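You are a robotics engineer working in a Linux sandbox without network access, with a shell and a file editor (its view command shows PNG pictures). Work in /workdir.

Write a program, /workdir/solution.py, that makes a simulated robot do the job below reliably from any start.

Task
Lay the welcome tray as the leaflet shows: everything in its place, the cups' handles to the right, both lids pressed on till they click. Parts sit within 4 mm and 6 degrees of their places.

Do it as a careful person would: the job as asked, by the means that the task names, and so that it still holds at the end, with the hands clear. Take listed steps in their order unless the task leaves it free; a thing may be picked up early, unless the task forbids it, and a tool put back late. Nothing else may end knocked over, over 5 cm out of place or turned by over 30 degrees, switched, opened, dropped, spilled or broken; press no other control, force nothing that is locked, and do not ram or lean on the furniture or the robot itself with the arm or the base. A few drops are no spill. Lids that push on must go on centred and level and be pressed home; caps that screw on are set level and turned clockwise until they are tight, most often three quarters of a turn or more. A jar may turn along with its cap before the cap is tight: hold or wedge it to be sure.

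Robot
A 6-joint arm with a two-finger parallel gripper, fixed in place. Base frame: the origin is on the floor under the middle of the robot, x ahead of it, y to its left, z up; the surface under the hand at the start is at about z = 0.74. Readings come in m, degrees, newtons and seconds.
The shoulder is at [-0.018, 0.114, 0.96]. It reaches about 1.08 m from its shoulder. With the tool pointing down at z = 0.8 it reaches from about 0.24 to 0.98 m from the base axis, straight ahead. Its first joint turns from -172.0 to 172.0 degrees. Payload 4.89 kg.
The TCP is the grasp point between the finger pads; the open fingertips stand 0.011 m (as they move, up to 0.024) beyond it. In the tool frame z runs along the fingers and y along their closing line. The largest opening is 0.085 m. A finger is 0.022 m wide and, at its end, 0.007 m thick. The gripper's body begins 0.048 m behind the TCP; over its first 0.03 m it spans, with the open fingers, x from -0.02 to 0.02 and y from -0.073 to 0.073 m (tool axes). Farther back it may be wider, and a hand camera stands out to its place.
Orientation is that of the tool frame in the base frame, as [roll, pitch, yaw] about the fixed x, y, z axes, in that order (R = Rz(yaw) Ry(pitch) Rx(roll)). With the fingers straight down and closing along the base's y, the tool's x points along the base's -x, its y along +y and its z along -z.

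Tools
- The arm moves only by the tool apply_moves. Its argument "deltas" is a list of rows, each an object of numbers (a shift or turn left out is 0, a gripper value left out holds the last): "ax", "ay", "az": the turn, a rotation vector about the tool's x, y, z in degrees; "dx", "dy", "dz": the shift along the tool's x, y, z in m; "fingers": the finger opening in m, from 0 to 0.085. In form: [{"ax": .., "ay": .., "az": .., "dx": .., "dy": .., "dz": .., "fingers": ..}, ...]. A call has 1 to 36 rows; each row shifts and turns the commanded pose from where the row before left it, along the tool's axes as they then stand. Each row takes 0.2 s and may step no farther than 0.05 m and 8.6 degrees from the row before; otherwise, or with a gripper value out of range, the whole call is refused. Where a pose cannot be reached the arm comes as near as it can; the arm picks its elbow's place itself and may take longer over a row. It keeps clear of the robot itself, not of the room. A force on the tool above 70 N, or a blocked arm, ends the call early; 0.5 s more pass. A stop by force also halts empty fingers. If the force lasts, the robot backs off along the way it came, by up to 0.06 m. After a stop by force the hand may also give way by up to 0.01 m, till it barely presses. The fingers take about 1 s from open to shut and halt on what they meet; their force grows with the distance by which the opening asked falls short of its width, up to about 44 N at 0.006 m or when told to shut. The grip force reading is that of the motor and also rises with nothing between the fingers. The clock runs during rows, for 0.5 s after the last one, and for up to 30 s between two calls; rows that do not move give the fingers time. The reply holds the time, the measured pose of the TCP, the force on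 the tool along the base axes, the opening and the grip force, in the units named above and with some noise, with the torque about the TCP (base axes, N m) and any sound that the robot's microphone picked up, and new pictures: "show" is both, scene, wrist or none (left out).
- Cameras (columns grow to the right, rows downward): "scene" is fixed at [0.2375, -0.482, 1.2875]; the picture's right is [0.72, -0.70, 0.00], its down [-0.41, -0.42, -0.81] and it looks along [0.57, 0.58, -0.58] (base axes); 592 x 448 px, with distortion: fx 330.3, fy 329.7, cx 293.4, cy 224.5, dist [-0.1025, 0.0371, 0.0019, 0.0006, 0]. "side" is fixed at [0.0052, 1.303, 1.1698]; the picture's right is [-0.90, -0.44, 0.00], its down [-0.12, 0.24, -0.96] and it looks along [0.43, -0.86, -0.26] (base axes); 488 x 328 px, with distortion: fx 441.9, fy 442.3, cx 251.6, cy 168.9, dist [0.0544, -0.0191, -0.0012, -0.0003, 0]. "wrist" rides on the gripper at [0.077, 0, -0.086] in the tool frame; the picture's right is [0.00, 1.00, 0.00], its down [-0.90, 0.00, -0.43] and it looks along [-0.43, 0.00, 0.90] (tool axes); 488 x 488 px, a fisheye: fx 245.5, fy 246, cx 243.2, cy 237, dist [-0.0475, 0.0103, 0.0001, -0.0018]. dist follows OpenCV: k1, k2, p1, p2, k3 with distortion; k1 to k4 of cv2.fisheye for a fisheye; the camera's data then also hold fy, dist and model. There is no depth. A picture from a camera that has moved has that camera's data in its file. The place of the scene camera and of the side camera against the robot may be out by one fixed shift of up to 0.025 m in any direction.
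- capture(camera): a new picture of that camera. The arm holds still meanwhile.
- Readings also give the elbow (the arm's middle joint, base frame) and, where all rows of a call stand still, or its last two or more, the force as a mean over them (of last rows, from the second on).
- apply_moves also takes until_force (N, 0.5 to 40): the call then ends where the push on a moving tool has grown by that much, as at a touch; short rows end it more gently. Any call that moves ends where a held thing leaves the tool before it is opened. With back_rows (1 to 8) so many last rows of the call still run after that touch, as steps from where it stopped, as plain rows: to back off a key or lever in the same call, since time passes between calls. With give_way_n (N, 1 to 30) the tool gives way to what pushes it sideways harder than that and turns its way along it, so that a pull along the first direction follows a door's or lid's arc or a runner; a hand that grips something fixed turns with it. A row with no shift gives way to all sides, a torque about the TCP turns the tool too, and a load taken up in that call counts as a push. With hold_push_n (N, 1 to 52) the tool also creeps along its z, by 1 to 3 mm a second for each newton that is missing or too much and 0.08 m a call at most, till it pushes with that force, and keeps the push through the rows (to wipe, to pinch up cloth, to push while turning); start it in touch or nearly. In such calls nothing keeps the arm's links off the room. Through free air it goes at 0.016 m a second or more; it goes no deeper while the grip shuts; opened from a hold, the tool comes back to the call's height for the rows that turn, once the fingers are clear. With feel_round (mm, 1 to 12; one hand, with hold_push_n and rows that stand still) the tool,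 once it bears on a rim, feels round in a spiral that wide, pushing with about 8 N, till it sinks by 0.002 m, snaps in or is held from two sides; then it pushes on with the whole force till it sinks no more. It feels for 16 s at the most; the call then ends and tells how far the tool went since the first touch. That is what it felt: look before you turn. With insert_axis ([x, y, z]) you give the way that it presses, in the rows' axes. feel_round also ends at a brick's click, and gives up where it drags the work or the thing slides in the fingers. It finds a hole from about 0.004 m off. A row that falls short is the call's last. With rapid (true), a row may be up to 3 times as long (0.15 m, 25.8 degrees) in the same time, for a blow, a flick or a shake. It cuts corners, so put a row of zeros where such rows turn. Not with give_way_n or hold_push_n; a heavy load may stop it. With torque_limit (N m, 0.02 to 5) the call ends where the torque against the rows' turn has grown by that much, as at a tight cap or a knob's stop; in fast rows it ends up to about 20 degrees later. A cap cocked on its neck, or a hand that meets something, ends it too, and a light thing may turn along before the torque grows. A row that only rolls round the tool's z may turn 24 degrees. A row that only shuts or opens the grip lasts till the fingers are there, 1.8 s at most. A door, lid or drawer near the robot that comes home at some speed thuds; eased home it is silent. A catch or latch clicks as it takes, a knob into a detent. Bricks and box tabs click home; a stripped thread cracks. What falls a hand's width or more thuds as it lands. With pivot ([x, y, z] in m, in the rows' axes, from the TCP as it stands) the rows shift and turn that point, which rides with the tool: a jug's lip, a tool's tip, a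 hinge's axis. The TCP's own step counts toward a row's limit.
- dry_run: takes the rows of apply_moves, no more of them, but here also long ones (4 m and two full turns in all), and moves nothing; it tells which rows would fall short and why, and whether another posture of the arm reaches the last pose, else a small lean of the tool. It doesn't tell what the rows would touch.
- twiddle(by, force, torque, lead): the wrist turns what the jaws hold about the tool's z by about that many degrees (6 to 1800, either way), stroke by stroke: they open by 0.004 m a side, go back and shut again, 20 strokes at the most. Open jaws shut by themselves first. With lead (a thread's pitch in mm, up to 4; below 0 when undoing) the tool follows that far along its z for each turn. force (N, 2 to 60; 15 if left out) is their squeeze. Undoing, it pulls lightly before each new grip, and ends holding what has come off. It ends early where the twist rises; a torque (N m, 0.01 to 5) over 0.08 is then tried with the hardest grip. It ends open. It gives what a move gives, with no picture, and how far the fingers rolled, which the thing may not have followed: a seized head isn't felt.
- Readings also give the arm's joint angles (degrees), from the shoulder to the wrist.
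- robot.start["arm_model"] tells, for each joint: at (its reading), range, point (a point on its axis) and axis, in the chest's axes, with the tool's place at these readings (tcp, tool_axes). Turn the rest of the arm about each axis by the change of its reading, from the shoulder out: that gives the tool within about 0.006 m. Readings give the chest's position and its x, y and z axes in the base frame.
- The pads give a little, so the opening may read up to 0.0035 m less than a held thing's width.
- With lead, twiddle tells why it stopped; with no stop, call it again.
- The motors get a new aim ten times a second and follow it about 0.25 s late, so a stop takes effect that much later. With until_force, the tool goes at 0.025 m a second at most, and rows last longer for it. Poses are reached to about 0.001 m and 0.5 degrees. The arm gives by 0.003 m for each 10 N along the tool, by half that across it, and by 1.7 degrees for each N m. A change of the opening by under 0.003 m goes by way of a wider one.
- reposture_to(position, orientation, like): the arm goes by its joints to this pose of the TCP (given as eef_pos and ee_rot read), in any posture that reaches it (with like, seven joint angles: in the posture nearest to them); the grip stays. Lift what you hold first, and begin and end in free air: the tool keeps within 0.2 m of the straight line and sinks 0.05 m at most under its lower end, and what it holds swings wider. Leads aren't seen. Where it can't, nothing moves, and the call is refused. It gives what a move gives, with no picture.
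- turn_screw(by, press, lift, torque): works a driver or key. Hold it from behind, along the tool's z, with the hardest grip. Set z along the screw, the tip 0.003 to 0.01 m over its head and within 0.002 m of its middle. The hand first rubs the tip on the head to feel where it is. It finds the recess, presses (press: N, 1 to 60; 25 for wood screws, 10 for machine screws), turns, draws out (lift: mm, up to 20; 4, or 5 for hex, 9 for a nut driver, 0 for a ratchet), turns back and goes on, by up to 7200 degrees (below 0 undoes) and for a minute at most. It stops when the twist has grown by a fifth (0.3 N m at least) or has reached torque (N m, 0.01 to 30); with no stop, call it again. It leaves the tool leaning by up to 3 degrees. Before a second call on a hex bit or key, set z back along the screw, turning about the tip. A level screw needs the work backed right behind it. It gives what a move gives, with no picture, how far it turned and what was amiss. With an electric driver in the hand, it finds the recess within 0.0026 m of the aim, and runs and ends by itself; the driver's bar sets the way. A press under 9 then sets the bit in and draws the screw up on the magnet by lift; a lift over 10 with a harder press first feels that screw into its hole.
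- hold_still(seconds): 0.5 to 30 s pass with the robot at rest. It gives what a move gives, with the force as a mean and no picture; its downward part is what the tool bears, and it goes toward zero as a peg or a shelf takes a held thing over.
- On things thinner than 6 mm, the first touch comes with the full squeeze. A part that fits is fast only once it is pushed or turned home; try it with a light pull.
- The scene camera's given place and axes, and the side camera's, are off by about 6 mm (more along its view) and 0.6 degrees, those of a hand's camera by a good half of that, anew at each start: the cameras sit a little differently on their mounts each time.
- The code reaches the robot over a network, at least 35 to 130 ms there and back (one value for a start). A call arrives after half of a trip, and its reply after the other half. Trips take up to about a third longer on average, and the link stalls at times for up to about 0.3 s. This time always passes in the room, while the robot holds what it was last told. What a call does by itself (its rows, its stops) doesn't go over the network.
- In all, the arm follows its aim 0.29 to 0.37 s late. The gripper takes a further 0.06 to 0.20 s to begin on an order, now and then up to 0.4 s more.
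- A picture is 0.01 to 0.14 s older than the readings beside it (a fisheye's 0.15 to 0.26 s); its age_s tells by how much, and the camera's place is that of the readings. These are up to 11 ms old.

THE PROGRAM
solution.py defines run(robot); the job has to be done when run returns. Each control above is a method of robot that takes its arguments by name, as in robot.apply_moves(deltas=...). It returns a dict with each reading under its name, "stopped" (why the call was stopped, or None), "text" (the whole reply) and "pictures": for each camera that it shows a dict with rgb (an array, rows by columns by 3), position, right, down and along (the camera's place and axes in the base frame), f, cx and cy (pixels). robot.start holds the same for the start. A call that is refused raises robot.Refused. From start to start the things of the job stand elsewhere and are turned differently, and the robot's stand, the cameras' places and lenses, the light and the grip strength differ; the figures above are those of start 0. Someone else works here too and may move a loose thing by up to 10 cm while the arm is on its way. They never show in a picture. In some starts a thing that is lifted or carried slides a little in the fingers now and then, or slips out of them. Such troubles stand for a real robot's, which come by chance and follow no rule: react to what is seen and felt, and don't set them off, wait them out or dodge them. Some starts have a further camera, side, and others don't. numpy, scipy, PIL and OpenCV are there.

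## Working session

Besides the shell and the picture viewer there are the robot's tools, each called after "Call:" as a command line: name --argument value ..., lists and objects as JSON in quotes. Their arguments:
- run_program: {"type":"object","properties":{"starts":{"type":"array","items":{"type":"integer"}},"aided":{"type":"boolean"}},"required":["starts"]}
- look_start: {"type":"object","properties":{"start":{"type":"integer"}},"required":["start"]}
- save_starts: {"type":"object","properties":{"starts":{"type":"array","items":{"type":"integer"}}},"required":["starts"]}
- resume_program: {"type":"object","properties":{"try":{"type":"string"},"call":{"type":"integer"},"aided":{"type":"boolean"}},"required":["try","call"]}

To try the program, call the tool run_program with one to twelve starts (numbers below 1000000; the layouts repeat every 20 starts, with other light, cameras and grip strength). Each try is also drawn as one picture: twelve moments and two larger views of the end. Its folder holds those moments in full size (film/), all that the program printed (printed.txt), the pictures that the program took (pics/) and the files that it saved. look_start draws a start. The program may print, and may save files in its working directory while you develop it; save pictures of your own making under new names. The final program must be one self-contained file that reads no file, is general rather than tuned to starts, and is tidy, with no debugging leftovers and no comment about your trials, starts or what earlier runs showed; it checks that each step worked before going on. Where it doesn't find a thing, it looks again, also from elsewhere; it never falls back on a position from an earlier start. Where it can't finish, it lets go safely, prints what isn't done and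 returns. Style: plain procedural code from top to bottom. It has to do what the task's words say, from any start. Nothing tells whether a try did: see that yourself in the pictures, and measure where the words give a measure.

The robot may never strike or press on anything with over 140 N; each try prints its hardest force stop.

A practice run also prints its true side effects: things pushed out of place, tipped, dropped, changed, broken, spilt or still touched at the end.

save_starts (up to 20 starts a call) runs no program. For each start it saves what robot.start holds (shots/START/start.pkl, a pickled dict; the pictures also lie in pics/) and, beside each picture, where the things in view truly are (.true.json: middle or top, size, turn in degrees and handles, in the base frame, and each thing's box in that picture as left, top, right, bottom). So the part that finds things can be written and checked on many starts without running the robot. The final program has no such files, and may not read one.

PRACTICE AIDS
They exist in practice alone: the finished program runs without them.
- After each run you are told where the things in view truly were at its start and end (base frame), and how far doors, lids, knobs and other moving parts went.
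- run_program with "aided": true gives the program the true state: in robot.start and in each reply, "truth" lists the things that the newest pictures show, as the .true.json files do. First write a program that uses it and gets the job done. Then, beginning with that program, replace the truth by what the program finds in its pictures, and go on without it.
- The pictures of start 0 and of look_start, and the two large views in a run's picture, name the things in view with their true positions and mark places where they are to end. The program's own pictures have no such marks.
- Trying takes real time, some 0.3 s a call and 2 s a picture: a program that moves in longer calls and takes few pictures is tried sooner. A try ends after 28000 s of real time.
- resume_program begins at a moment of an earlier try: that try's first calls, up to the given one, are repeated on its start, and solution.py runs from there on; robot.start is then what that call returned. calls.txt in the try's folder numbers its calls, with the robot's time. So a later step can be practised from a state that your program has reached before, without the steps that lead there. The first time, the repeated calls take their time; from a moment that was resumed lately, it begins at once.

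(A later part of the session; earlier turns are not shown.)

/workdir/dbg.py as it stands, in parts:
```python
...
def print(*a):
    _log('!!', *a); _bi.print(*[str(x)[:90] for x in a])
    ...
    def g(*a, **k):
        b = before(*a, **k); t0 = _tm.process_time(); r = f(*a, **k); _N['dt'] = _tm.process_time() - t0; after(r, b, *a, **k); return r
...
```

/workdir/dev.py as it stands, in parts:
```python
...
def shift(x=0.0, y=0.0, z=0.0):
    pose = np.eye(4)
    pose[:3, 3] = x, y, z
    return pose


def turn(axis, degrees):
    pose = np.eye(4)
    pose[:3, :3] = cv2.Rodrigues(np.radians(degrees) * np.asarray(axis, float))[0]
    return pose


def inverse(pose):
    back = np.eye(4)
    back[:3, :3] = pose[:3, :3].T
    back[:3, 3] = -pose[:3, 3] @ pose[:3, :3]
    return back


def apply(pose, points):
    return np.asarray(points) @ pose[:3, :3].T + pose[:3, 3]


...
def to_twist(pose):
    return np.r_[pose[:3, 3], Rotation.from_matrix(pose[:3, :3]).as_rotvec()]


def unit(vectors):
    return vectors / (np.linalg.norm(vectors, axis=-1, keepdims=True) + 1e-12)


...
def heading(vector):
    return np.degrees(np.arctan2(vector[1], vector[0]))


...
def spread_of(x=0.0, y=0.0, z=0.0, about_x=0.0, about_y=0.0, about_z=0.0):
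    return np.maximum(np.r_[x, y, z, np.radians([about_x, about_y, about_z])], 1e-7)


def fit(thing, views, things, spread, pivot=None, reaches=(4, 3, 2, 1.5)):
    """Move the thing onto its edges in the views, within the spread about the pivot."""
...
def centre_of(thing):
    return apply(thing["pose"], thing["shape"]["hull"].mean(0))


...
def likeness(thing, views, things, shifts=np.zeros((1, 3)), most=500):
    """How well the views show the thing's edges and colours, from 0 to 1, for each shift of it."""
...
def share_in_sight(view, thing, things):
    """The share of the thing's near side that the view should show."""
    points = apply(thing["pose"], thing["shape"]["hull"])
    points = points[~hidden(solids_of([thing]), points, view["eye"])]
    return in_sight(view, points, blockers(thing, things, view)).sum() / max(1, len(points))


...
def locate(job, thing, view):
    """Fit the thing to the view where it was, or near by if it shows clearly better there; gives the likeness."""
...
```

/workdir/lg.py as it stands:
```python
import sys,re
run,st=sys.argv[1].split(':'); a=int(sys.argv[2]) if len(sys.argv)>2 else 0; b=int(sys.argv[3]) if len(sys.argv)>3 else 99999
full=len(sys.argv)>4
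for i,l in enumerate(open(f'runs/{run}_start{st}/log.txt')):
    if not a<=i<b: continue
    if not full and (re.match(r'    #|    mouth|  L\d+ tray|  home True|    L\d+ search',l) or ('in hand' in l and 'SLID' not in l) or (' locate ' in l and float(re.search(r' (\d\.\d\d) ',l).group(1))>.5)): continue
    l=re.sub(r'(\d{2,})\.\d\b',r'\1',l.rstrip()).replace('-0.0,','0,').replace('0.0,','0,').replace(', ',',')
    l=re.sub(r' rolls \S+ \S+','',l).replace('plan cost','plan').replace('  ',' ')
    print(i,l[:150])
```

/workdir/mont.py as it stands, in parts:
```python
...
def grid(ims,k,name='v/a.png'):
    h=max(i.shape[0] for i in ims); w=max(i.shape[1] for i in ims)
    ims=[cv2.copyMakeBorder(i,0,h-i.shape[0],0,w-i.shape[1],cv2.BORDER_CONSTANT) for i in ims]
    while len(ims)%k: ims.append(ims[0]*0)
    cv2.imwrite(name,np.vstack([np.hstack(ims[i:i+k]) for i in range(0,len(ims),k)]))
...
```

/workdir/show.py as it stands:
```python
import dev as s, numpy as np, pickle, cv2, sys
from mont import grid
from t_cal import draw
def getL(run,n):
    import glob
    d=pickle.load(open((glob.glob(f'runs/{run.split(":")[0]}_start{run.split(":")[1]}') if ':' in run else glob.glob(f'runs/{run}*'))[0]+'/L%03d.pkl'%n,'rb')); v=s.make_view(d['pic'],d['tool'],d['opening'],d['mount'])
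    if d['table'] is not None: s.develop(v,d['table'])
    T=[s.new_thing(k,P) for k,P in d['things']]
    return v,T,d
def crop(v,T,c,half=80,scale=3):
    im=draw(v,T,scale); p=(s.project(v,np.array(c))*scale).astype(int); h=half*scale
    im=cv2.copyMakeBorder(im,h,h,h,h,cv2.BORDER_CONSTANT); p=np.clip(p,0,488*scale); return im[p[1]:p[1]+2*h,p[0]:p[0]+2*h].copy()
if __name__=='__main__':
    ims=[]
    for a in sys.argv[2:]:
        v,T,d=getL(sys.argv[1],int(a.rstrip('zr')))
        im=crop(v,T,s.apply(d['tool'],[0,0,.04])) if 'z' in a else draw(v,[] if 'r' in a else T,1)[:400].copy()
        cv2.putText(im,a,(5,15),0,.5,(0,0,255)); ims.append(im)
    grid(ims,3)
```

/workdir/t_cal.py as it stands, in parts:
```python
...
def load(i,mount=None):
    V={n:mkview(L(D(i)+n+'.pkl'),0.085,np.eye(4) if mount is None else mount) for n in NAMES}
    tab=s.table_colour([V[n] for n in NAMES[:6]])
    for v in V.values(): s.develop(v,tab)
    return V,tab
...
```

```bash
cd /workdir && for s in 20 22 25 26 27 28; do echo == $s; python3 lg.py 021:$s | grep -v "STEP\|plan \|inspect True"; done
```

```text
== 20
0 stock #26 tr77 le72 re78 gr82 ye78 cu75 cu77 co82 su82 mi85 mi73 mi69 mi76 ra79 li76 li75 di69 sp74 di0 di0 sp0 sp0 [2.2,0.5,0.1] [0.1,0.1,-0.3]
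98 !! lid: the fingers missed it
102  L53 FOUND True lid tilt 0 [406,-185,749] moved [19,-71,0.0]
224 CHECK #410 t1108
236 !! The tray is laid.
237 END calls 416 looks 94 cpu 142
== 22
0 stock #25 tr72 le76 re76 gr82 ye79 cu74 cu79 co74 su83 mi82 mi86 mi87 mi84 ra81 li78 li73 di72 sp76 di0 di0 sp0 sp0 [3.0,2.2,2.3] [0.4,0,-0.4]
20  home False off seat [0.1,-1.0,31]
83  home False off seat [1.1,0.4,8.0]
100  home False off seat [1.3,-0.5,8.2]
167  home False off seat [-1.1,-0.5,7.5]
184  home False off seat [0.3,1.1,7.5]
222  L83 in hand 0.62>0.69 SLID [0.2,-2.4,2.2] [3.9,0,-0.2]
225  home False off seat [1.1,-2.0,8.0]
230  home False off seat [-0.2,-0.3,2.8]
233  home False off seat [-0.1,-0.4,4.6]
236  home False off seat [-0.2,0.5,2.6]
239  home False off seat [0.7,-0.5,5.1]
258 CHECK #439 t1170
271 !! The tray is laid.
272 END calls 445 looks 90 cpu 129
== 25
0 stock #23 tr73 le66 re79 gr81 ye79 cu80 cu75 co80 su85 mi85 mi81 mi82 mi75 ra79 li76 li74 di72 sp77 di0 di0 sp0 sp0 [0.3,3.6,5.7] [0,0.1,-0.1]
198  L78 in hand 0.59>0.64 SLID [-0.3,1.6,-0.5] [2.3,-0.1,0.4]
217 CHECK #389 t1086
230 !! The tray is laid.
231 END calls 395 looks 84 cpu 134
== 26
0 stock #26 tr68 le66 re79 gr76 ye80 cu72 cu73 co83 su87 mi80 mi77 mi77 mi75 ra76 li82 li74 di69 sp73 di0 di0 sp0 sp0 [-1.3,0.3,3.6] [0.3,0.4,-0.4]
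31  home False off seat [-0.6,0.4,31]
66  L33 locate milk 0.44 [0,0,0.0] [0,0,0.0] at [602,604,740]
222 CHECK #392 t1104
234 !! The tray is laid.
235 END calls 398 looks 85 cpu 127
== 27
0 stock #24 tr72 le79 re84 gr80 ye78 cu78 cu79 co79 su77 mi81 mi79 mi77 mi77 ra72 li79 li65 di70 sp75 di0 di0 sp0 sp0 [-0.8,-3.0,4.3] [-0.1,0.4,0.3]
217 CHECK #384 t1059
230 !! The tray is laid.
231 END calls 390 looks 84 cpu 122
== 28
0 stock #24 tr76 le68 re81 gr76 ye80 cu75 cu75 co81 su83 mi79 mi80 mi75 mi71 ra72 li80 li74 di68 sp67 di0 di0 sp0 sp0 [3.4,3.1,3.3] [0.1,0,0.2]
9  home False off seat [1.7,1.1,9.0]
80 !! coffee canister: something has shifted
208  L81 in hand 0.69>0.75 SLID [0.3,0.7,-0.0] [2.3,0.1,-0.6]
227 CHECK #397 t1086
239 !! The tray is laid.
240 END calls 403 looks 87 cpu 129
```

```bash
cd /workdir && export OMP_NUM_THREADS=1 OPENBLAS_NUM_THREADS=1 && cat > t56.py <<'E'
from show import *
ims=[]
for r,ns in (('021:22',(77,78,79,80)),('021:26',(69,70,71,72))):
  for n in ns:
    v,T,d=getL(r,n)
    c=min([t for t in T if t['kind']=='cup'],key=lambda t:np.linalg.norm(t['pose'][:2,3]-d['tool'][:2,3]))
    ims.append(crop(v,T,s.apply(c['pose'],[0.01,0,.05]),100,2))
grid(ims,4)
E
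python3 t56.py
```

```text
(no output)
```

View /workdir/v/a.png

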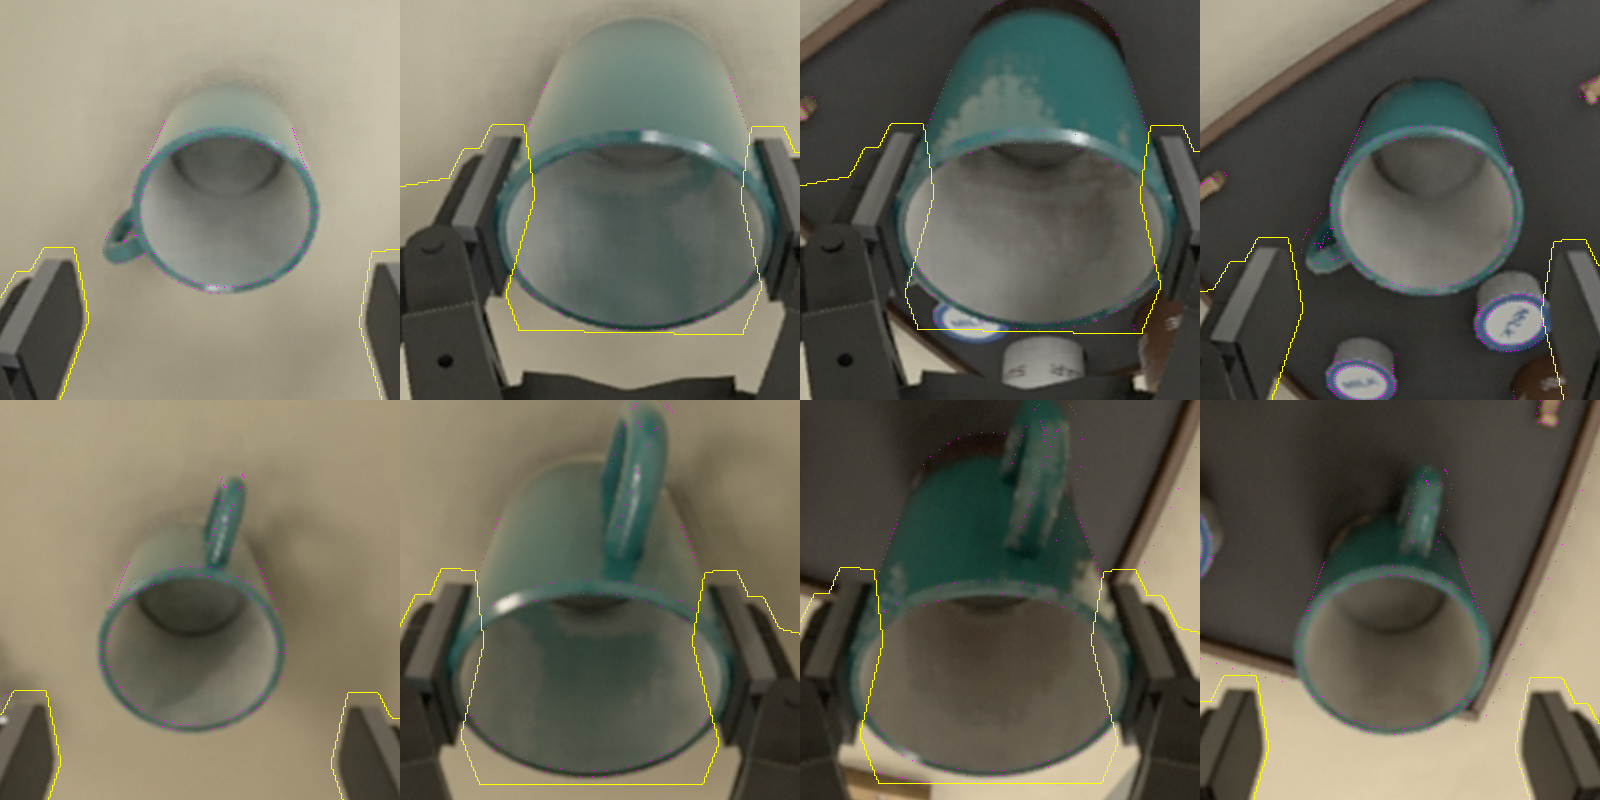

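```bash
cd /workdir && export OMP_NUM_THREADS=1 OPENBLAS_NUM_THREADS=1 && python3 t46.py 016 019 020 2>&1 | sort -k7 -n | cut -c1-170; cat > t57.py <<'E'
import dev as s, numpy as np, pickle, glob, re, sys
def L(r,n): return pickle.load(open(f'{r}/L{n:03d}.pkl','rb'))
for r in sorted(sum((glob.glob(f'runs/{k}_start*/log.txt') for k in sys.argv[1:]),[])):
    r=r[:-8]; txt=open(r+'/log.txt').read()
    for m in re.finditer(r'STEP cup[^\n]*\n  plan cost \S+ lean (\S+) rolls (\S+) (\S+) [^\n]*\n  L(\d+) locate  cup \S+ \[[^\]]*\] (\[[^\]]*\])(?:(?!STEP).)*?L(\d+) in hand ([^\n]*)(?:(?!STEP).)*?L(\d+) locate  cup \S+ \[[^\]]*\] \[[^\]]*\] at (\[[^\]]*\])\n  inspect (\w+) \[[^\]]*\] (\[[^\]]*\])',txt,re.S):
        b=int(m[6]); d=L(r,b); i=d['held'][0]; g=s.inverse(d['things'][i][1])@d['tool']
        print(r[5:],'lean',m[1],'cam from handle %4.0f'%s.heading(g[:,0]),'first look',eval(m[5])[2],'seen',eval(m[11])[2])
E
python3 t57.py 021 | sort -k7 -n
```

```text
019_start0 lean 0>0 cam from handle -165 est-true: survey -0.3 grasp -0.1 hover 0.1 final 0.2 | tray est -0.8 | true off -1 seen -0.5 
020_start12 lean 0>0 cam from handle -165 est-true: survey -0.9 grasp -0.4 hover 0.3 final -0.5 | tray est 0.5 | true off 1 seen 1.7 
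020_start13 lean 0>0 cam from handle -165 est-true: survey 0.2 grasp 0.5 hover -0.1 final -0.2 | tray est -0.2 | true off 0 seen 0.6 
020_start16 lean 0>0 cam from handle -165 est-true: survey 0.3 grasp 0.1 hover -0.3 final -0.2 | tray est -0.2 | true off 0 seen 1.2 
020_start5 lean 0>0 cam from handle -165 est-true: survey -0.2 grasp 0.3 hover 0.5 final 0.1 | tray est 0.1 | true off 0 seen 0.7 
020_start17 lean 0>0 cam from handle -150 est-true: survey 0.8 grasp -0.4 hover -0.2 final -0.3 | tray est -0.3 | true off 0 seen 0.3 
020_start7 lean 0>0 cam from handle -150 est-true: survey -0.3 grasp -0.5 hover -4.7 final -4.8 | tray est 0.2 | true off 5 seen 1.5 
016_start8 lean 0>0 cam from handle -135 est-true: survey 0.6 grasp -0.2 hover 0.1 final -0.0 | tray est -0.0 | true off 0 seen -0.9 
019_start3 lean 22>22 cam from handle -135 est-true: survey -0.4 grasp 0.6 hover 0.6 final 0.6 | tray est -0.4 | true off -1 seen -1.1 
016_start14 lean 0>0 cam from handle -120 est-true: survey 0.2 grasp 0.2 hover 0.8 final 0.7 | tray est -0.3 | true off -1 seen -0.8 
016_start8 lean 0>0 cam from handle -120 est-true: survey 0.4 grasp -0.1 hover 0.8 final 1.0 | tray est -0.0 | true off -1 seen -0.8 
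019_start2 lean 0>0 cam from handle -120 est-true: survey -0.5 grasp 0.1 hover 0.2 final 0.3 | tray est 0.3 | true off 0 seen -0.7 
020_start12 lean 0>0 cam from handle -120 est-true: survey 1.1 grasp 0.8 hover -2.5 final -2.7 | tray est 0.3 | true off 3 seen 2.3 
020_start16 lean 0>0 cam from handle -120 est-true: survey 0.2 grasp 0.6 hover 0.9 final 0.8 | tray est -0.2 | true off -1 seen -0.8 
020_start17 lean 0>0 cam from handle -120 est-true: survey 0.5 grasp 0.3 hover 0.6 final 0.7 | tray est -0.3 | true off -1 seen -0.8 
020_start5 lean 0>0 cam from handle -120 est-true: survey -0.0 grasp 0.3 hover 0.6 final 1.2 | tray est 0.2 | true off -1 seen -0.6 
019_start2 lean 0>0 cam from handle  -61 est-true: survey 0.3 grasp 0.7 hover 1.1 final 1.2 | tray est 0.2 | true off -1 seen -0.5 
020_start10 lean 0>0 cam from handle  -60 est-true: survey -0.6 grasp 0.3 hover 1.3 final 0.8 | tray est -0.2 | true off -1 seen -0.5 
020_start7 lean 0>0 cam from handle  -60 est-true: survey -0.5 grasp 0.2 hover 0.3 final 1.1 | tray est 0.1 | true off -1 seen -0.2 
016_start11 lean 0>0 cam from handle  -46 est-true: survey 0.5 grasp 0.5 hover 0.7 final 0.8 | tray est -0.2 | true off -1 seen 0.2 
016_start11 lean 0>0 cam from handle  -45 est-true: survey -0.4 grasp 0.6 hover 0.7 final 0.9 | tray est -0.1 | true off -1 seen -0.3 
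020_start13 lean 0>0 cam from handle  -30 est-true: survey -0.1 grasp -0.2 hover 0.8 final 0.9 | tray est -0.1 | true off -1 seen -0.1 
020_start9 lean 0>0 cam from handle  -30 est-true: survey 0.1 grasp 0.5 hover 0.6 final 0.7 | tray est -0.3 | true off -1 seen -0.3 
016_start14 lean 0>0 cam from handle    0 est-true: survey 0.0 grasp 0.7 hover -0.1 final -0.3 | tray est -0.3 | true off 0 seen 0.2 
019_start3 lean 23>23 cam from handle   -0 est-true: survey 0.2 grasp -0.6 hover -0.9 final -0.4 | tray est -0.4 | true off 0 seen 0.4 
020_start19 lean 0>0 cam from handle   -0 est-true: survey 0.4 grasp 0.3 hover 0.3 final 0.4 | tray est 0.4 | true off 0 seen 0.2 
1.3057997399145855 -0.13793103448275862
016_start15 lean 0>0 cam from handle   16 est-true: survey -0.7 grasp 0.9 hover 0.0 final 0.2 | tray est 0.2 | true off 0 seen -0.9 
016_start15 lean 0>0 cam from handle  120 est-true: survey -0.2 grasp -0.7 hover 0.1 final 0.2 | tray est 0.2 | true off 0 seen 0.3 
020_start18 lean 0>0 cam from handle  165 est-true: survey -0.1 grasp -1.1 hover -0.7 final -0.7 | tray est 0.3 | true off 1 seen 0.2 
021_start20 lean 0>0 cam from handle -150 first look -0.5 seen 1.0
021_start27 lean 0>0 cam from handle -150 first look -0.1 seen 0.3
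021_start28 lean 0>0 cam from handle -135 first look -0.8 seen -1.2
021_start20 lean 0>0 cam from handle -120 first look 0.5 seen -0.9
021_start22 lean 0>0 cam from handle -120 first look 0.5 seen 3.9
021_start25 lean 0>0 cam from handle -120 first look 0.5 seen -0.6
021_start28 lean 0>0 cam from handle -120 first look -0.5 seen -1.1
021_start22 lean 0>0 cam from handle  -60 first look 0.8 seen -0.1
021_start26 lean 0>0 cam from handle  -60 first look 0.7 seen -0.6
021_start27 lean 0>0 cam from handle  -60 first look 0.7 seen -0.2
021_start25 lean 7>7 cam from handle  -46 first look 0.9 seen -0.3
021_start24 lean 8>8 cam from handle  -45 first look 1.1 seen 0.3
021_start24 lean 0>0 cam from handle  -15 first look -0.2 seen 2.4
021_start26 lean 0>0 cam from handle   16 first look -3.7 seen 3.7
```

```bash
cd /workdir && export OMP_NUM_THREADS=1 OPENBLAS_NUM_THREADS=1 && cat > t58.py <<'E'
from show import *
import glob,re,collections
res=collections.defaultdict(list)
for f in sorted(sum((glob.glob(f'runs/{k}_start*/log.txt') for k in sys.argv[1:]),[])):
    run=f[5:8]+':'+f.split('start')[1].split('/')[0]; txt=open(f).read()
    if run=='019:2': txt=txt[:60000]
    for m in re.finditer(r'  plan cost \S+ lean (\d+)\S+ rolls \S+ \S+ tilt (\d+)[^\n]* w (\S+) [^\n]*\n(?:    #[^\n]*\n)*  L(\d+) locate  ([a-z ]+) (\d\.\d\d)',txt):
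        n=int(m[4])+1; kind=m[5]; w=float(m[3])
        try: v,T,d=getL(run,n)
        except FileNotFoundError: continue
        if abs(d['opening']-w)>.004 or d['held']: continue
        t=min([t for t in T if t['kind']==kind],key=lambda t:np.linalg.norm(s.centre_of(t)-d['tool'][:3,3]))
        if np.linalg.norm(s.centre_of(t)-d['tool'][:3,3])>.07: continue
        l0=s.likeness(t,[v],T)[0]
        across=s.shift(*t['pose'][:3,3])@s.turn(s.Z,s.heading(d['tool'][:3,1]))
        s.fit(t,[v],T,s.spread_of(0.001,0.0004,about_z=1 if t['shape']['period'] else 0),across)
        l1=s.likeness(t,[v],T)[0]
        along=s.unit(np.cross(d['tool'][:3,1],s.Z)); ds=np.arange(-76,77,2)/1000; ds=ds[np.abs(ds)>.005]
        sc=[s.likeness(dict(t,pose=s.shift(*along*x)@t['pose']),[v],[o for o in T if o is not t],most=100)[0] for x in ds]
        res[kind.split()[-1]+(' fallen' if int(m[2])>8 else '')].append((round(l1,2),round(l0,2),round(max(sc),2),int(1000*ds[np.argmax(sc)]),round(s.share_in_sight(v,t,T),2),float(m[6]),run,n))
for k,r in res.items():
    r=sorted(r); print(k,len(r),'med %.2f'%np.median([x[0] for x in r]),'max gain %.2f'%sorted(x[2]-x[0] for x in r)[-1]); 
    for x in r[:3]: print('     ',*x)
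E
time python3 t58.py 016 020 021
```

```text
rack 27 med 0.80 max gain 0.43
      0.39 0.39 0.82 -44 0.92 0.83 021:29 20
      0.73 0.73 0.62 -6 0.92 0.84 020:19 13
      0.75 0.73 0.63 6 0.93 0.84 020:19 20
divider 73 med 0.72 max gain 0.22
      0.14 0.14 0.36 70 0.13 0.58 020:5 38
      0.45 0.38 0.57 8 0.43 0.54 020:12 46
      0.61 0.61 0.55 6 0.45 0.69 020:17 21
pack 67 med 0.85 max gain -0.08
      0.6 0.6 0.48 6 1.0 0.86 021:25 29
      0.71 0.7 0.45 6 1.0 0.9 020:7 88
      0.72 0.72 0.44 6 0.96 0.9 020:10 54
canister 47 med 0.77 max gain -0.20
      0.68 0.68 0.41 6 0.83 0.69 016:14 63
      0.69 0.67 0.42 6 0.85 0.81 020:18 110
      0.69 0.69 0.44 6 0.85 0.86 016:11 42
lid 44 med 0.70 max gain -0.23
      0.62 0.62 0.34 6 0.73 0.81 016:11 46
      0.64 0.62 0.35 6 0.73 0.83 020:12 99
      0.64 0.64 0.37 6 0.73 0.81 021:24 54
milk 90 med 0.74 max gain -0.13
      0.58 0.57 0.34 -6 0.78 0.92 020:17 96
      0.62 0.62 0.36 -6 0.81 0.9 020:16 123
      0.62 0.62 0.36 -6 0.84 0.91 020:19 95
cup 49 med 0.73 max gain -0.05
      0.51 0.51 0.46 56 0.87 0.75 020:5 132
      0.55 0.54 0.38 6 0.9 0.67 020:5 157
      0.6 0.6 0.39 6 0.88 0.74 020:7 141
spoon 51 med 0.68 max gain -0.06
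      0.59 0.57 0.5 -6 0.57 0.84 020:19 140
      0.62 0.59 0.52 -6 0.37 0.85 020:17 112
      0.62 0.61 0.51 -6 0.57 0.85 021:25 77
divider fallen 18 med 0.76 max gain 0.01
      0.5 0.49 0.51 6 0.62 0.84 020:12 33
      0.55 0.54 0.48 6 0.25 0.77 016:14 47
      0.69 0.69 0.39 6 0.67 0.84 020:7 53
canister fallen 16 med 0.65 max gain 0.02
      0.43 0.45 0.43 54 0.78 0.89 020:10 114
      0.49 0.44 0.42 12 0.83 0.81 020:18 98
      0.49 0.48 0.44 48 0.7 0.9 020:10 100
spoon fallen 4 med 0.60 max gain 0.01
      0.52 0.52 0.53 6 0.77 0.53 020:9 150
      0.58 0.56 0.57 6 0.8 0.63 020:13 111
      0.62 0.61 0.57 6 0.52 0.77 020:7 174
cup fallen 4 med 0.65 max gain 0.07
      0.5 0.54 0.57 8 0.6 0.74 020:16 146
      0.59 0.61 0.59 6 0.88 0.67 020:5 150
      0.71 0.61 0.53 6 0.95 0.7 020:19 118
real	1m10.965s
user	1m10.128s
sys	0m0.691s
```

```bash
cd /workdir && cat > t59.py <<'E'
import glob,re,collections,sys,numpy as np
res=collections.defaultdict(list); hand=collections.defaultdict(list); first=collections.defaultdict(list)
for f in sorted(sum((glob.glob(f'runs/{k}_start*/log.txt') for k in sys.argv[1:]),[])):
    run=f[5:8]+':'+f.split('start')[1].split('/')[0]; txt=open(f).read()
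    for m in re.finditer(r'tray \d[^\n]*\n  L(\d+) locate  ([a-z ]+) (\d\.\d\d)[^\n]*\n  inspect True',txt): res[m[2]].append((float(m[3]),run,int(m[1])))
    for m in re.finditer(r'  plan cost \S+ lean (\d+)\S+ rolls \S+ \S+ tilt (\d+)[^\n]* w (\S+) [^\n]*\n(?:    #[^\n]*\n)*  L(\d+) locate  ([a-z ]+) (\d\.\d\d)',txt):
        if int(m[2])<8 and float(m[6])>=.45: first[m[5]].append((float(m[6]),run,int(m[4])))
for R in (res,first):
  print()
  for k,r in R.items():
    r=sorted(r); print(k,len(r),'med %.2f'%np.median([x[0] for x in r]),r[:5])
E
python3 t59.py 016 020 021; grep -h "FOUND" runs/021*/log.txt runs/016*/log.txt | grep -o "True.*moved \[[^]]*\]" | head -30
```

```text
rack 22 med 0.83 [(0.55, '021:29', 23), (0.74, '021:20', 15), (0.77, '020:10', 15), (0.77, '021:26', 15), (0.8, '020:13', 15)]
divider 42 med 0.63 [(0.54, '020:7', 70), (0.55, '016:11', 24), (0.55, '020:12', 59), (0.55, '020:17', 37), (0.58, '020:19', 60)]
red pack 21 med 0.88 [(0.78, '020:10', 52), (0.79, '021:26', 28), (0.8, '021:24', 36), (0.81, '020:13', 35), (0.82, '020:16', 68)]
green pack 21 med 0.90 [(0.87, '020:13', 39), (0.87, '020:18', 64), (0.88, '016:15', 32), (0.88, '020:10', 56), (0.88, '020:16', 72)]
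yellow pack 22 med 0.89 [(0.78, '021:24', 44), (0.8, '020:7', 94), (0.82, '021:28', 36), (0.85, '016:8', 37), (0.85, '021:26', 36)]
coffee canister 21 med 0.81 [(0.78, '016:15', 40), (0.78, '016:8', 41), (0.79, '016:11', 40), (0.79, '016:14', 65), (0.79, '021:25', 39)]
sugar canister 20 med 0.75 [(0.62, '020:19', 81), (0.68, '020:18', 112), (0.7, '020:12', 79), (0.71, '020:13', 51), (0.71, '020:17', 78)]
lid 41 med 0.86 [(0.82, '016:11', 52), (0.82, '016:14', 77), (0.83, '020:16', 117), (0.83, '020:19', 89), (0.83, '021:27', 51)]
milk 83 med 0.92 [(0.87, '020:10', 148), (0.88, '016:11', 64), (0.88, '016:11', 68), (0.88, '020:10', 152), (0.9, '016:11', 60)]
cup 42 med 0.68 [(0.53, '016:11', 76), (0.55, '020:13', 86), (0.56, '020:18', 154), (0.56, '020:9', 101), (0.58, '021:24', 84)]
spoon 38 med 0.86 [(0.77, '020:9', 105), (0.82, '020:9', 160), (0.83, '016:15', 81), (0.83, '016:15', 85), (0.83, '020:16', 163)]

rack 28 med 0.82 [(0.71, '021:27', 12), (0.72, '016:15', 12), (0.72, '020:10', 12), (0.72, '020:16', 12), (0.72, '021:26', 12)]
divider 75 med 0.73 [(0.54, '020:12', 45), (0.55, '020:12', 43), (0.58, '020:5', 37), (0.66, '021:26', 20), (0.66, '021:29', 165)]
red pack 24 med 0.92 [(0.81, '021:26', 25), (0.83, '021:29', 208), (0.85, '020:18', 50), (0.86, '020:13', 32), (0.86, '020:7', 83)]
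green pack 22 med 0.91 [(0.86, '020:5', 79), (0.86, '021:25', 28), (0.9, '016:14', 54), (0.9, '020:10', 53), (0.9, '020:16', 69)]
yellow pack 21 med 0.91 [(0.88, '020:16', 73), (0.88, '021:22', 33), (0.89, '021:26', 33), (0.9, '020:5', 83), (0.9, '020:9', 50)]
coffee canister 25 med 0.74 [(0.65, '021:26', 37), (0.69, '016:14', 62), (0.7, '020:10', 63), (0.7, '020:16', 77), (0.71, '016:15', 37)]
sugar canister 23 med 0.86 [(0.81, '020:12', 76), (0.81, '020:18', 109), (0.83, '016:8', 42), (0.84, '020:19', 78), (0.84, '020:5', 92)]
lid 45 med 0.82 [(0.78, '016:14', 74), (0.78, '020:16', 107), (0.79, '020:12', 87), (0.79, '020:16', 114), (0.79, '021:20', 54)]
milk 92 med 0.90 [(0.84, '020:10', 160), (0.85, '020:10', 149), (0.85, '020:10', 153), (0.86, '020:10', 145), (0.86, '020:10', 164)]
cup 49 med 0.77 [(0.67, '020:5', 156), (0.7, '020:10', 172), (0.72, '016:11', 73), (0.72, '020:10', 168), (0.73, '016:11', 69)]
spoon 51 med 0.85 [(0.77, '016:15', 78), (0.77, '016:15', 82), (0.77, '020:5', 192), (0.77, '020:5', 206), (0.78, '020:5', 199)]
True lid tilt 0 [406.3, -185.1, 749.4] moved [19.7, -71.6, 0.0]
True rack tilt 3 [792.3, 219.6, 765.3] moved [-1.2, -0.6, -69.4]
True spoon tilt 31 [622.6, -99.0, 744.2] moved [-23.6, -89.8, -46.6]
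True rack tilt 0 [709.5, 389.5, 753.1] moved [2.6, 1.2, -87.7]
True divider tilt 0 [555.8, 218.0, 767.0] moved [1.2, -1.6, -2.1]
True divider tilt 0 [555.6, 219.6, 767.0] moved [1.1, -0.0, -2.0]
True divider tilt 0 [555.2, 220.2, 767.0] moved [0.6, 0.6, -2.1]
True divider tilt 0 [563.3, 205.9, 767.0] moved [7.4, -12.7, -86.2]
True divider tilt 0 [553.7, 219.0, 767.0] moved [-0.9, -0.7, -2.1]
True divider tilt 0 [555.0, 220.4, 767.0] moved [0.5, 0.7, -2.0]
True divider tilt 0 [553.2, 220.0, 767.0] moved [-1.4, 0.4, -2.0]
True divider tilt 0 [550.9, 219.2, 767.0] moved [-0.5, -0.4, -88.1]
True divider tilt 0 [554.2, 219.5, 767.0] moved [-0.4, -0.2, -2.1]
True divider tilt 0 [711.4, -301.3, 767.0] moved [-0.2, -1.4, -2.0]
True divider tilt 0 [711.2, -301.4, 767.0] moved [-0.4, -1.4, -2.0]
True divider tilt 0 [711.9, -301.2, 767.0] moved [0.3, -1.2, -2.1]
True divider tilt 0 [711.8, -300.4, 767.0] moved [0.2, -0.4, -2.1]
True divider tilt 0 [711.7, -299.7, 767.0] moved [0.1, 0.2, -2.0]
True divider tilt 0 [712.7, -301.1, 767.0] moved [1.1, -1.2, -2.1]
True divider tilt 0 [712.7, -300.7, 767.0] moved [1.1, -0.8, -2.1]
True divider tilt 0 [711.6, -300.6, 767.0] moved [0.0, -0.6, -2.1]
True divider tilt 0 [712.3, -297.3, 767.0] moved [0.2, 1.5, -88.0]
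True divider tilt 30 [505.6, 559.9, 779.3] moved [-12.8, 0.1, 8.3]
True divider tilt 108 [515.8, 557.6, 774.1] moved [9.2, -3.4, -5.2]
```

```bash
cd /workdir && free -m; nproc; cat /sys/fs/cgroup/memory.max 2>/dev/null; ls -la --time-style=full-iso runs/021_start21 runs/021_start23 | tail -22; ls -la --time-style=full-iso runs/021_start22/L01[0-3].pkl runs/021_start29/log.txt runs/021_start24/log.txt; export OMP_NUM_THREADS=1 OPENBLAS_NUM_THREADS=1; python3 - <<'E'
import resource,sys
import dev
print('import',resource.getrusage(0).ru_maxrss//1024)
sys.argv=['x','[1]']; exec(open('t_det.py').read())
print('survey',resource.getrusage(0).ru_maxrss//1024)
v=V['s0']; print({k:(x.dtype,x.nbytes//1024) for k,x in v.items() if hasattr(x,'nbytes')},{k:(x.dtype,x.nbytes//1024) for k,x in v['maps'].items()})
E
```

```text
               total        used        free      shared  buff/cache   available
Mem:            3984         354        2837          13        1037        3630
Swap:              0           0           0
2
-rw-r--r--  1 agent agent 715882 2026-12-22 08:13:02.639695412 +0000 L010.pkl
-rw-r--r--  1 agent agent 715882 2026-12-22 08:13:09.063972449 +0000 L011.pkl
-rw-r--r--  1 agent agent      0 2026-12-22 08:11:30.807909986 +0000 printed.txt
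-rw-r--r--  1 agent agent  92003 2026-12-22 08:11:29.395878390 +0000 solution.py

runs/021_start23:
total 7800
drwxr-xr-x  2 agent agent   4096 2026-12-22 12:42:15.395100018 +0000 .
drwxr-xr-x 96 agent agent   4096 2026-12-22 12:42:14.979100001 +0000 ..
-rw-r--r--  1 agent agent 715464 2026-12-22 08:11:44.481771551 +0000 L001.pkl
-rw-r--r--  1 agent agent 715464 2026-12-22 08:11:51.627911058 +0000 L002.pkl
-rw-r--r--  1 agent agent 715464 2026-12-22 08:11:58.594637759 +0000 L003.pkl
-rw-r--r--  1 agent agent 715709 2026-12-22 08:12:18.046640420 +0000 L004.pkl
-rw-r--r--  1 agent agent 715709 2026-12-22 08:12:23.986642476 +0000 L005.pkl
-rw-r--r--  1 agent agent 715709 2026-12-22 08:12:29.729349424 +0000 L006.pkl
-rw-r--r--  1 agent agent 715709 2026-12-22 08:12:36.543184268 +0000 L007.pkl
-rw-r--r--  1 agent agent 715882 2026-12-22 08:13:04.678454381 +0000 L008.pkl
-rw-r--r--  1 agent agent 715882 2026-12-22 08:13:09.534829501 +0000 L009.pkl
-rw-r--r--  1 agent agent 715882 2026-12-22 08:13:17.472363058 +0000 L010.pkl
-rw-r--r--  1 agent agent 715882 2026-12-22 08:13:22.258417283 +0000 L011.pkl
-rw-r--r--  1 agent agent      0 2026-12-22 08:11:34.223233562 +0000 printed.txt
-rw-r--r--  1 agent agent  92003 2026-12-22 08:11:32.719910084 +0000 solution.py
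-rw-r--r-- 1 agent agent 715882 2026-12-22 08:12:34.306494741 +0000 runs/021_start22/L010.pkl
-rw-r--r-- 1 agent agent 715882 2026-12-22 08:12:39.478816593 +0000 runs/021_start22/L011.pkl
-rw-r--r-- 1 agent agent 719297 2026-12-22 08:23:18.962767317 +0000 runs/021_start22/L012.pkl
-rw-r--r-- 1 agent agent 719297 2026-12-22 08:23:38.212181419 +0000 runs/021_start22/L013.pkl
-rw-r--r-- 1 agent agent  17616 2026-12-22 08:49:51.557145360 +0000 runs/021_start24/log.txt
-rw-r--r-- 1 agent agent  45187 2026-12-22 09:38:56.918954223 +0000 runs/021_start29/log.txt
import 86
1 0.58 [ 0.3 -0.2 -0.1] le0.72 re0.80 gr0.80 ye0.80 cu0.75 cu0.75 co0.79 su0.77 mi0.80 mi0.84 mi0.78 mi0.84 ra0.75 li0.77 li0.76 di0.68 sp0.76 [0.2 0.7 0.5] [ 0.1  -0.   -0.03] 1s 11s
survey 346
{'given': (dtype('float64'), 0), 'rgb': (dtype('float32'), 2790), 'dist': (dtype('float64'), 0), 'focal': (dtype('float64'), 0), 'centre': (dtype('float64'), 0), 'eye': (dtype('float64'), 0), 'axes': (dtype('float64'), 0), 'free': (dtype('float32'), 930), 'tint': (dtype('float32'), 2790), 'tones': (dtype('float32'), 2790), 'hue': (dtype('float32'), 930), 'grain': (dtype('float32'), 1860), 'busy': (dtype('float32'), 930)} {'mat': (dtype('float32'), 930), 'walnut': (dtype('float32'), 930), 'red': (dtype('float32'), 930), 'green': (dtype('float32'), 930), 'yellow': (dtype('float32'), 930), 'teal': (dtype('float32'), 930), 'coffee': (dtype('float32'), 930), 'white': (dtype('float32'), 930), 'blue': (dtype('float32'), 930), 'wood': (dtype('float32'), 930), 'brown': (dtype('float32'), 930)}
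```

```bash
cd /workdir && export OMP_NUM_THREADS=1 OPENBLAS_NUM_THREADS=1; cat > t60.py <<'E'
from show import *
import glob,re,collections
res=collections.defaultdict(list)
for f in sorted(sum((glob.glob(f'runs/{k}_start*/log.txt') for k in sys.argv[1:]),[])):
    run=f[5:8]+':'+f.split('start')[1].split('/')[0]; txt=open(f).read()
    if 'tray is laid' not in txt: continue
    n=int(re.findall(r'CHECK[^\n]*\n  L(\d+) tray',txt)[-1]); v,T,d=getL(run,n)
    for t in T:
        if not t['shape']['holds']: continue
        p=s.apply(s.inverse(T[0]['pose']),t['pose'][:3,3]); P=t['pose']
        sh=s.share_in_sight(v,t,T); l=s.locate(dict(things=T),t,v); off=s.to_twist(s.inverse(P)@t['pose']); t['pose']=P
        res[(t['kind'],round(p[0]*200)*5)].append((sh,l,np.linalg.norm(off[:3])*1000,abs(np.degrees(off[5]))))
for k,r in sorted(res.items()):
    r=np.array(r); print(k,len(r),'share %.2f-%.2f like min %.2f med %.2f  move max %.1f mm %.1f deg'%(r[:,0].min(),r[:,0].max(),r[:,1].min(),np.median(r[:,1]),r[:,2].max(),r[:,3].max()))
for n in range(24,80):
    v,T,d=getL('021:29',n); t=[t for t in T if t['kind']=='rack'][0]
    if s.share_in_sight(v,t,T)>.3 and not d['held']: print(n,round(s.share_in_sight(v,t,T),2),round(s.locate(dict(things=T),t,v),2),round(np.linalg.norm(v['eye']-t['pose'][:3,3]),2),end=' | ')
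E
time python3 t60.py 016 020 021
```

```text
('coffee canister', 50) 17 share 0.29-0.48 like min 0.54 med 0.73  move max 3.0 mm 0.0 deg
('cup', -135) 17 share 0.60-0.88 like min 0.65 med 0.68  move max 1.4 mm 1.7 deg
('cup', 40) 17 share 0.82-0.85 like min 0.72 med 0.76  move max 1.0 mm 3.7 deg
('divider', -115) 8 share 0.04-0.08 like min 0.03 med 0.14  move max 0.0 mm 0.0 deg
('divider', -110) 9 share 0.04-0.04 like min 0.07 med 0.20  move max 3.3 mm 7.8 deg
('divider', -65) 10 share 0.04-0.08 like min 0.13 med 0.41  move max 1.8 mm 0.1 deg
('divider', -60) 7 share 0.04-0.04 like min 0.26 med 0.44  move max 0.5 mm 0.4 deg
('green pack', -90) 10 share 0.49-0.54 like min 0.81 med 0.86  move max 1.5 mm 1.1 deg
('green pack', -85) 7 share 0.46-0.54 like min 0.83 med 0.88  move max 1.7 mm 0.5 deg
('lid', 50) 17 share 0.85-1.00 like min 0.63 med 0.81  move max 1.4 mm 0.0 deg
('lid', 135) 17 share 0.00-1.00 like min 0.00 med 0.81  move max 1.6 mm 0.0 deg
('milk', -135) 17 share 0.34-0.85 like min 0.84 med 0.88  move max 1.2 mm 0.0 deg
('milk', -45) 17 share 0.85-1.00 like min 0.92 med 0.94  move max 1.2 mm 0.0 deg
('milk', 45) 17 share 0.88-1.00 like min 0.92 med 0.94  move max 1.1 mm 0.0 deg
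('milk', 135) 17 share 0.62-0.84 like min 0.84 med 0.89  move max 1.1 mm 0.0 deg
('rack', -90) 11 share 0.29-0.31 like min 0.37 med 0.81  move max 1.4 mm 0.2 deg
('rack', -85) 6 share 0.27-0.32 like min 0.40 med 0.82  move max 1.6 mm 0.1 deg
('red pack', -140) 10 share 0.31-0.51 like min 0.77 med 0.86  move max 1.5 mm 0.4 deg
('red pack', -135) 7 share 0.23-0.51 like min 0.79 med 0.86  move max 1.7 mm 0.6 deg
('spoon', -40) 17 share 0.91-0.96 like min 0.66 med 0.71  move max 1.6 mm 0.3 deg
('spoon', 140) 17 share 0.68-0.92 like min 0.64 med 0.80  move max 1.1 mm 1.0 deg
('sugar canister', 135) 17 share 0.35-0.54 like min 0.55 med 0.71  move max 3.2 mm 0.0 deg
('yellow pack', -40) 15 share 0.51-0.69 like min 0.73 med 0.84  move max 2.0 mm 4.8 deg
('yellow pack', -35) 2 share 0.69-0.69 like min 0.75 med 0.81  move max 1.8 mm 1.5 deg
29 0.64 0.52 0.47 | 33 0.41 0.45 0.41 | 34 0.36 0.57 0.5 | 39 0.64 0.51 0.47 | 43 0.41 0.46 0.41 | 44 0.48 0.51 0.5 | 49 0.64 0.51 0.47 | 53 0.42 0.47 0.41 | 54 0.4 0.56 0.5 | 61 0.37 0.38 0.41 | 62 0.49 0.6 0.48 | 67 0.64 0.49 0.47 | 71 0.42 0.46 0.41 | 72 0.42 0.58 0.51 | 77 0.64 0.51 0.47 | 
real	0m17.403s
user	0m17.141s
sys	0m0.224s
```

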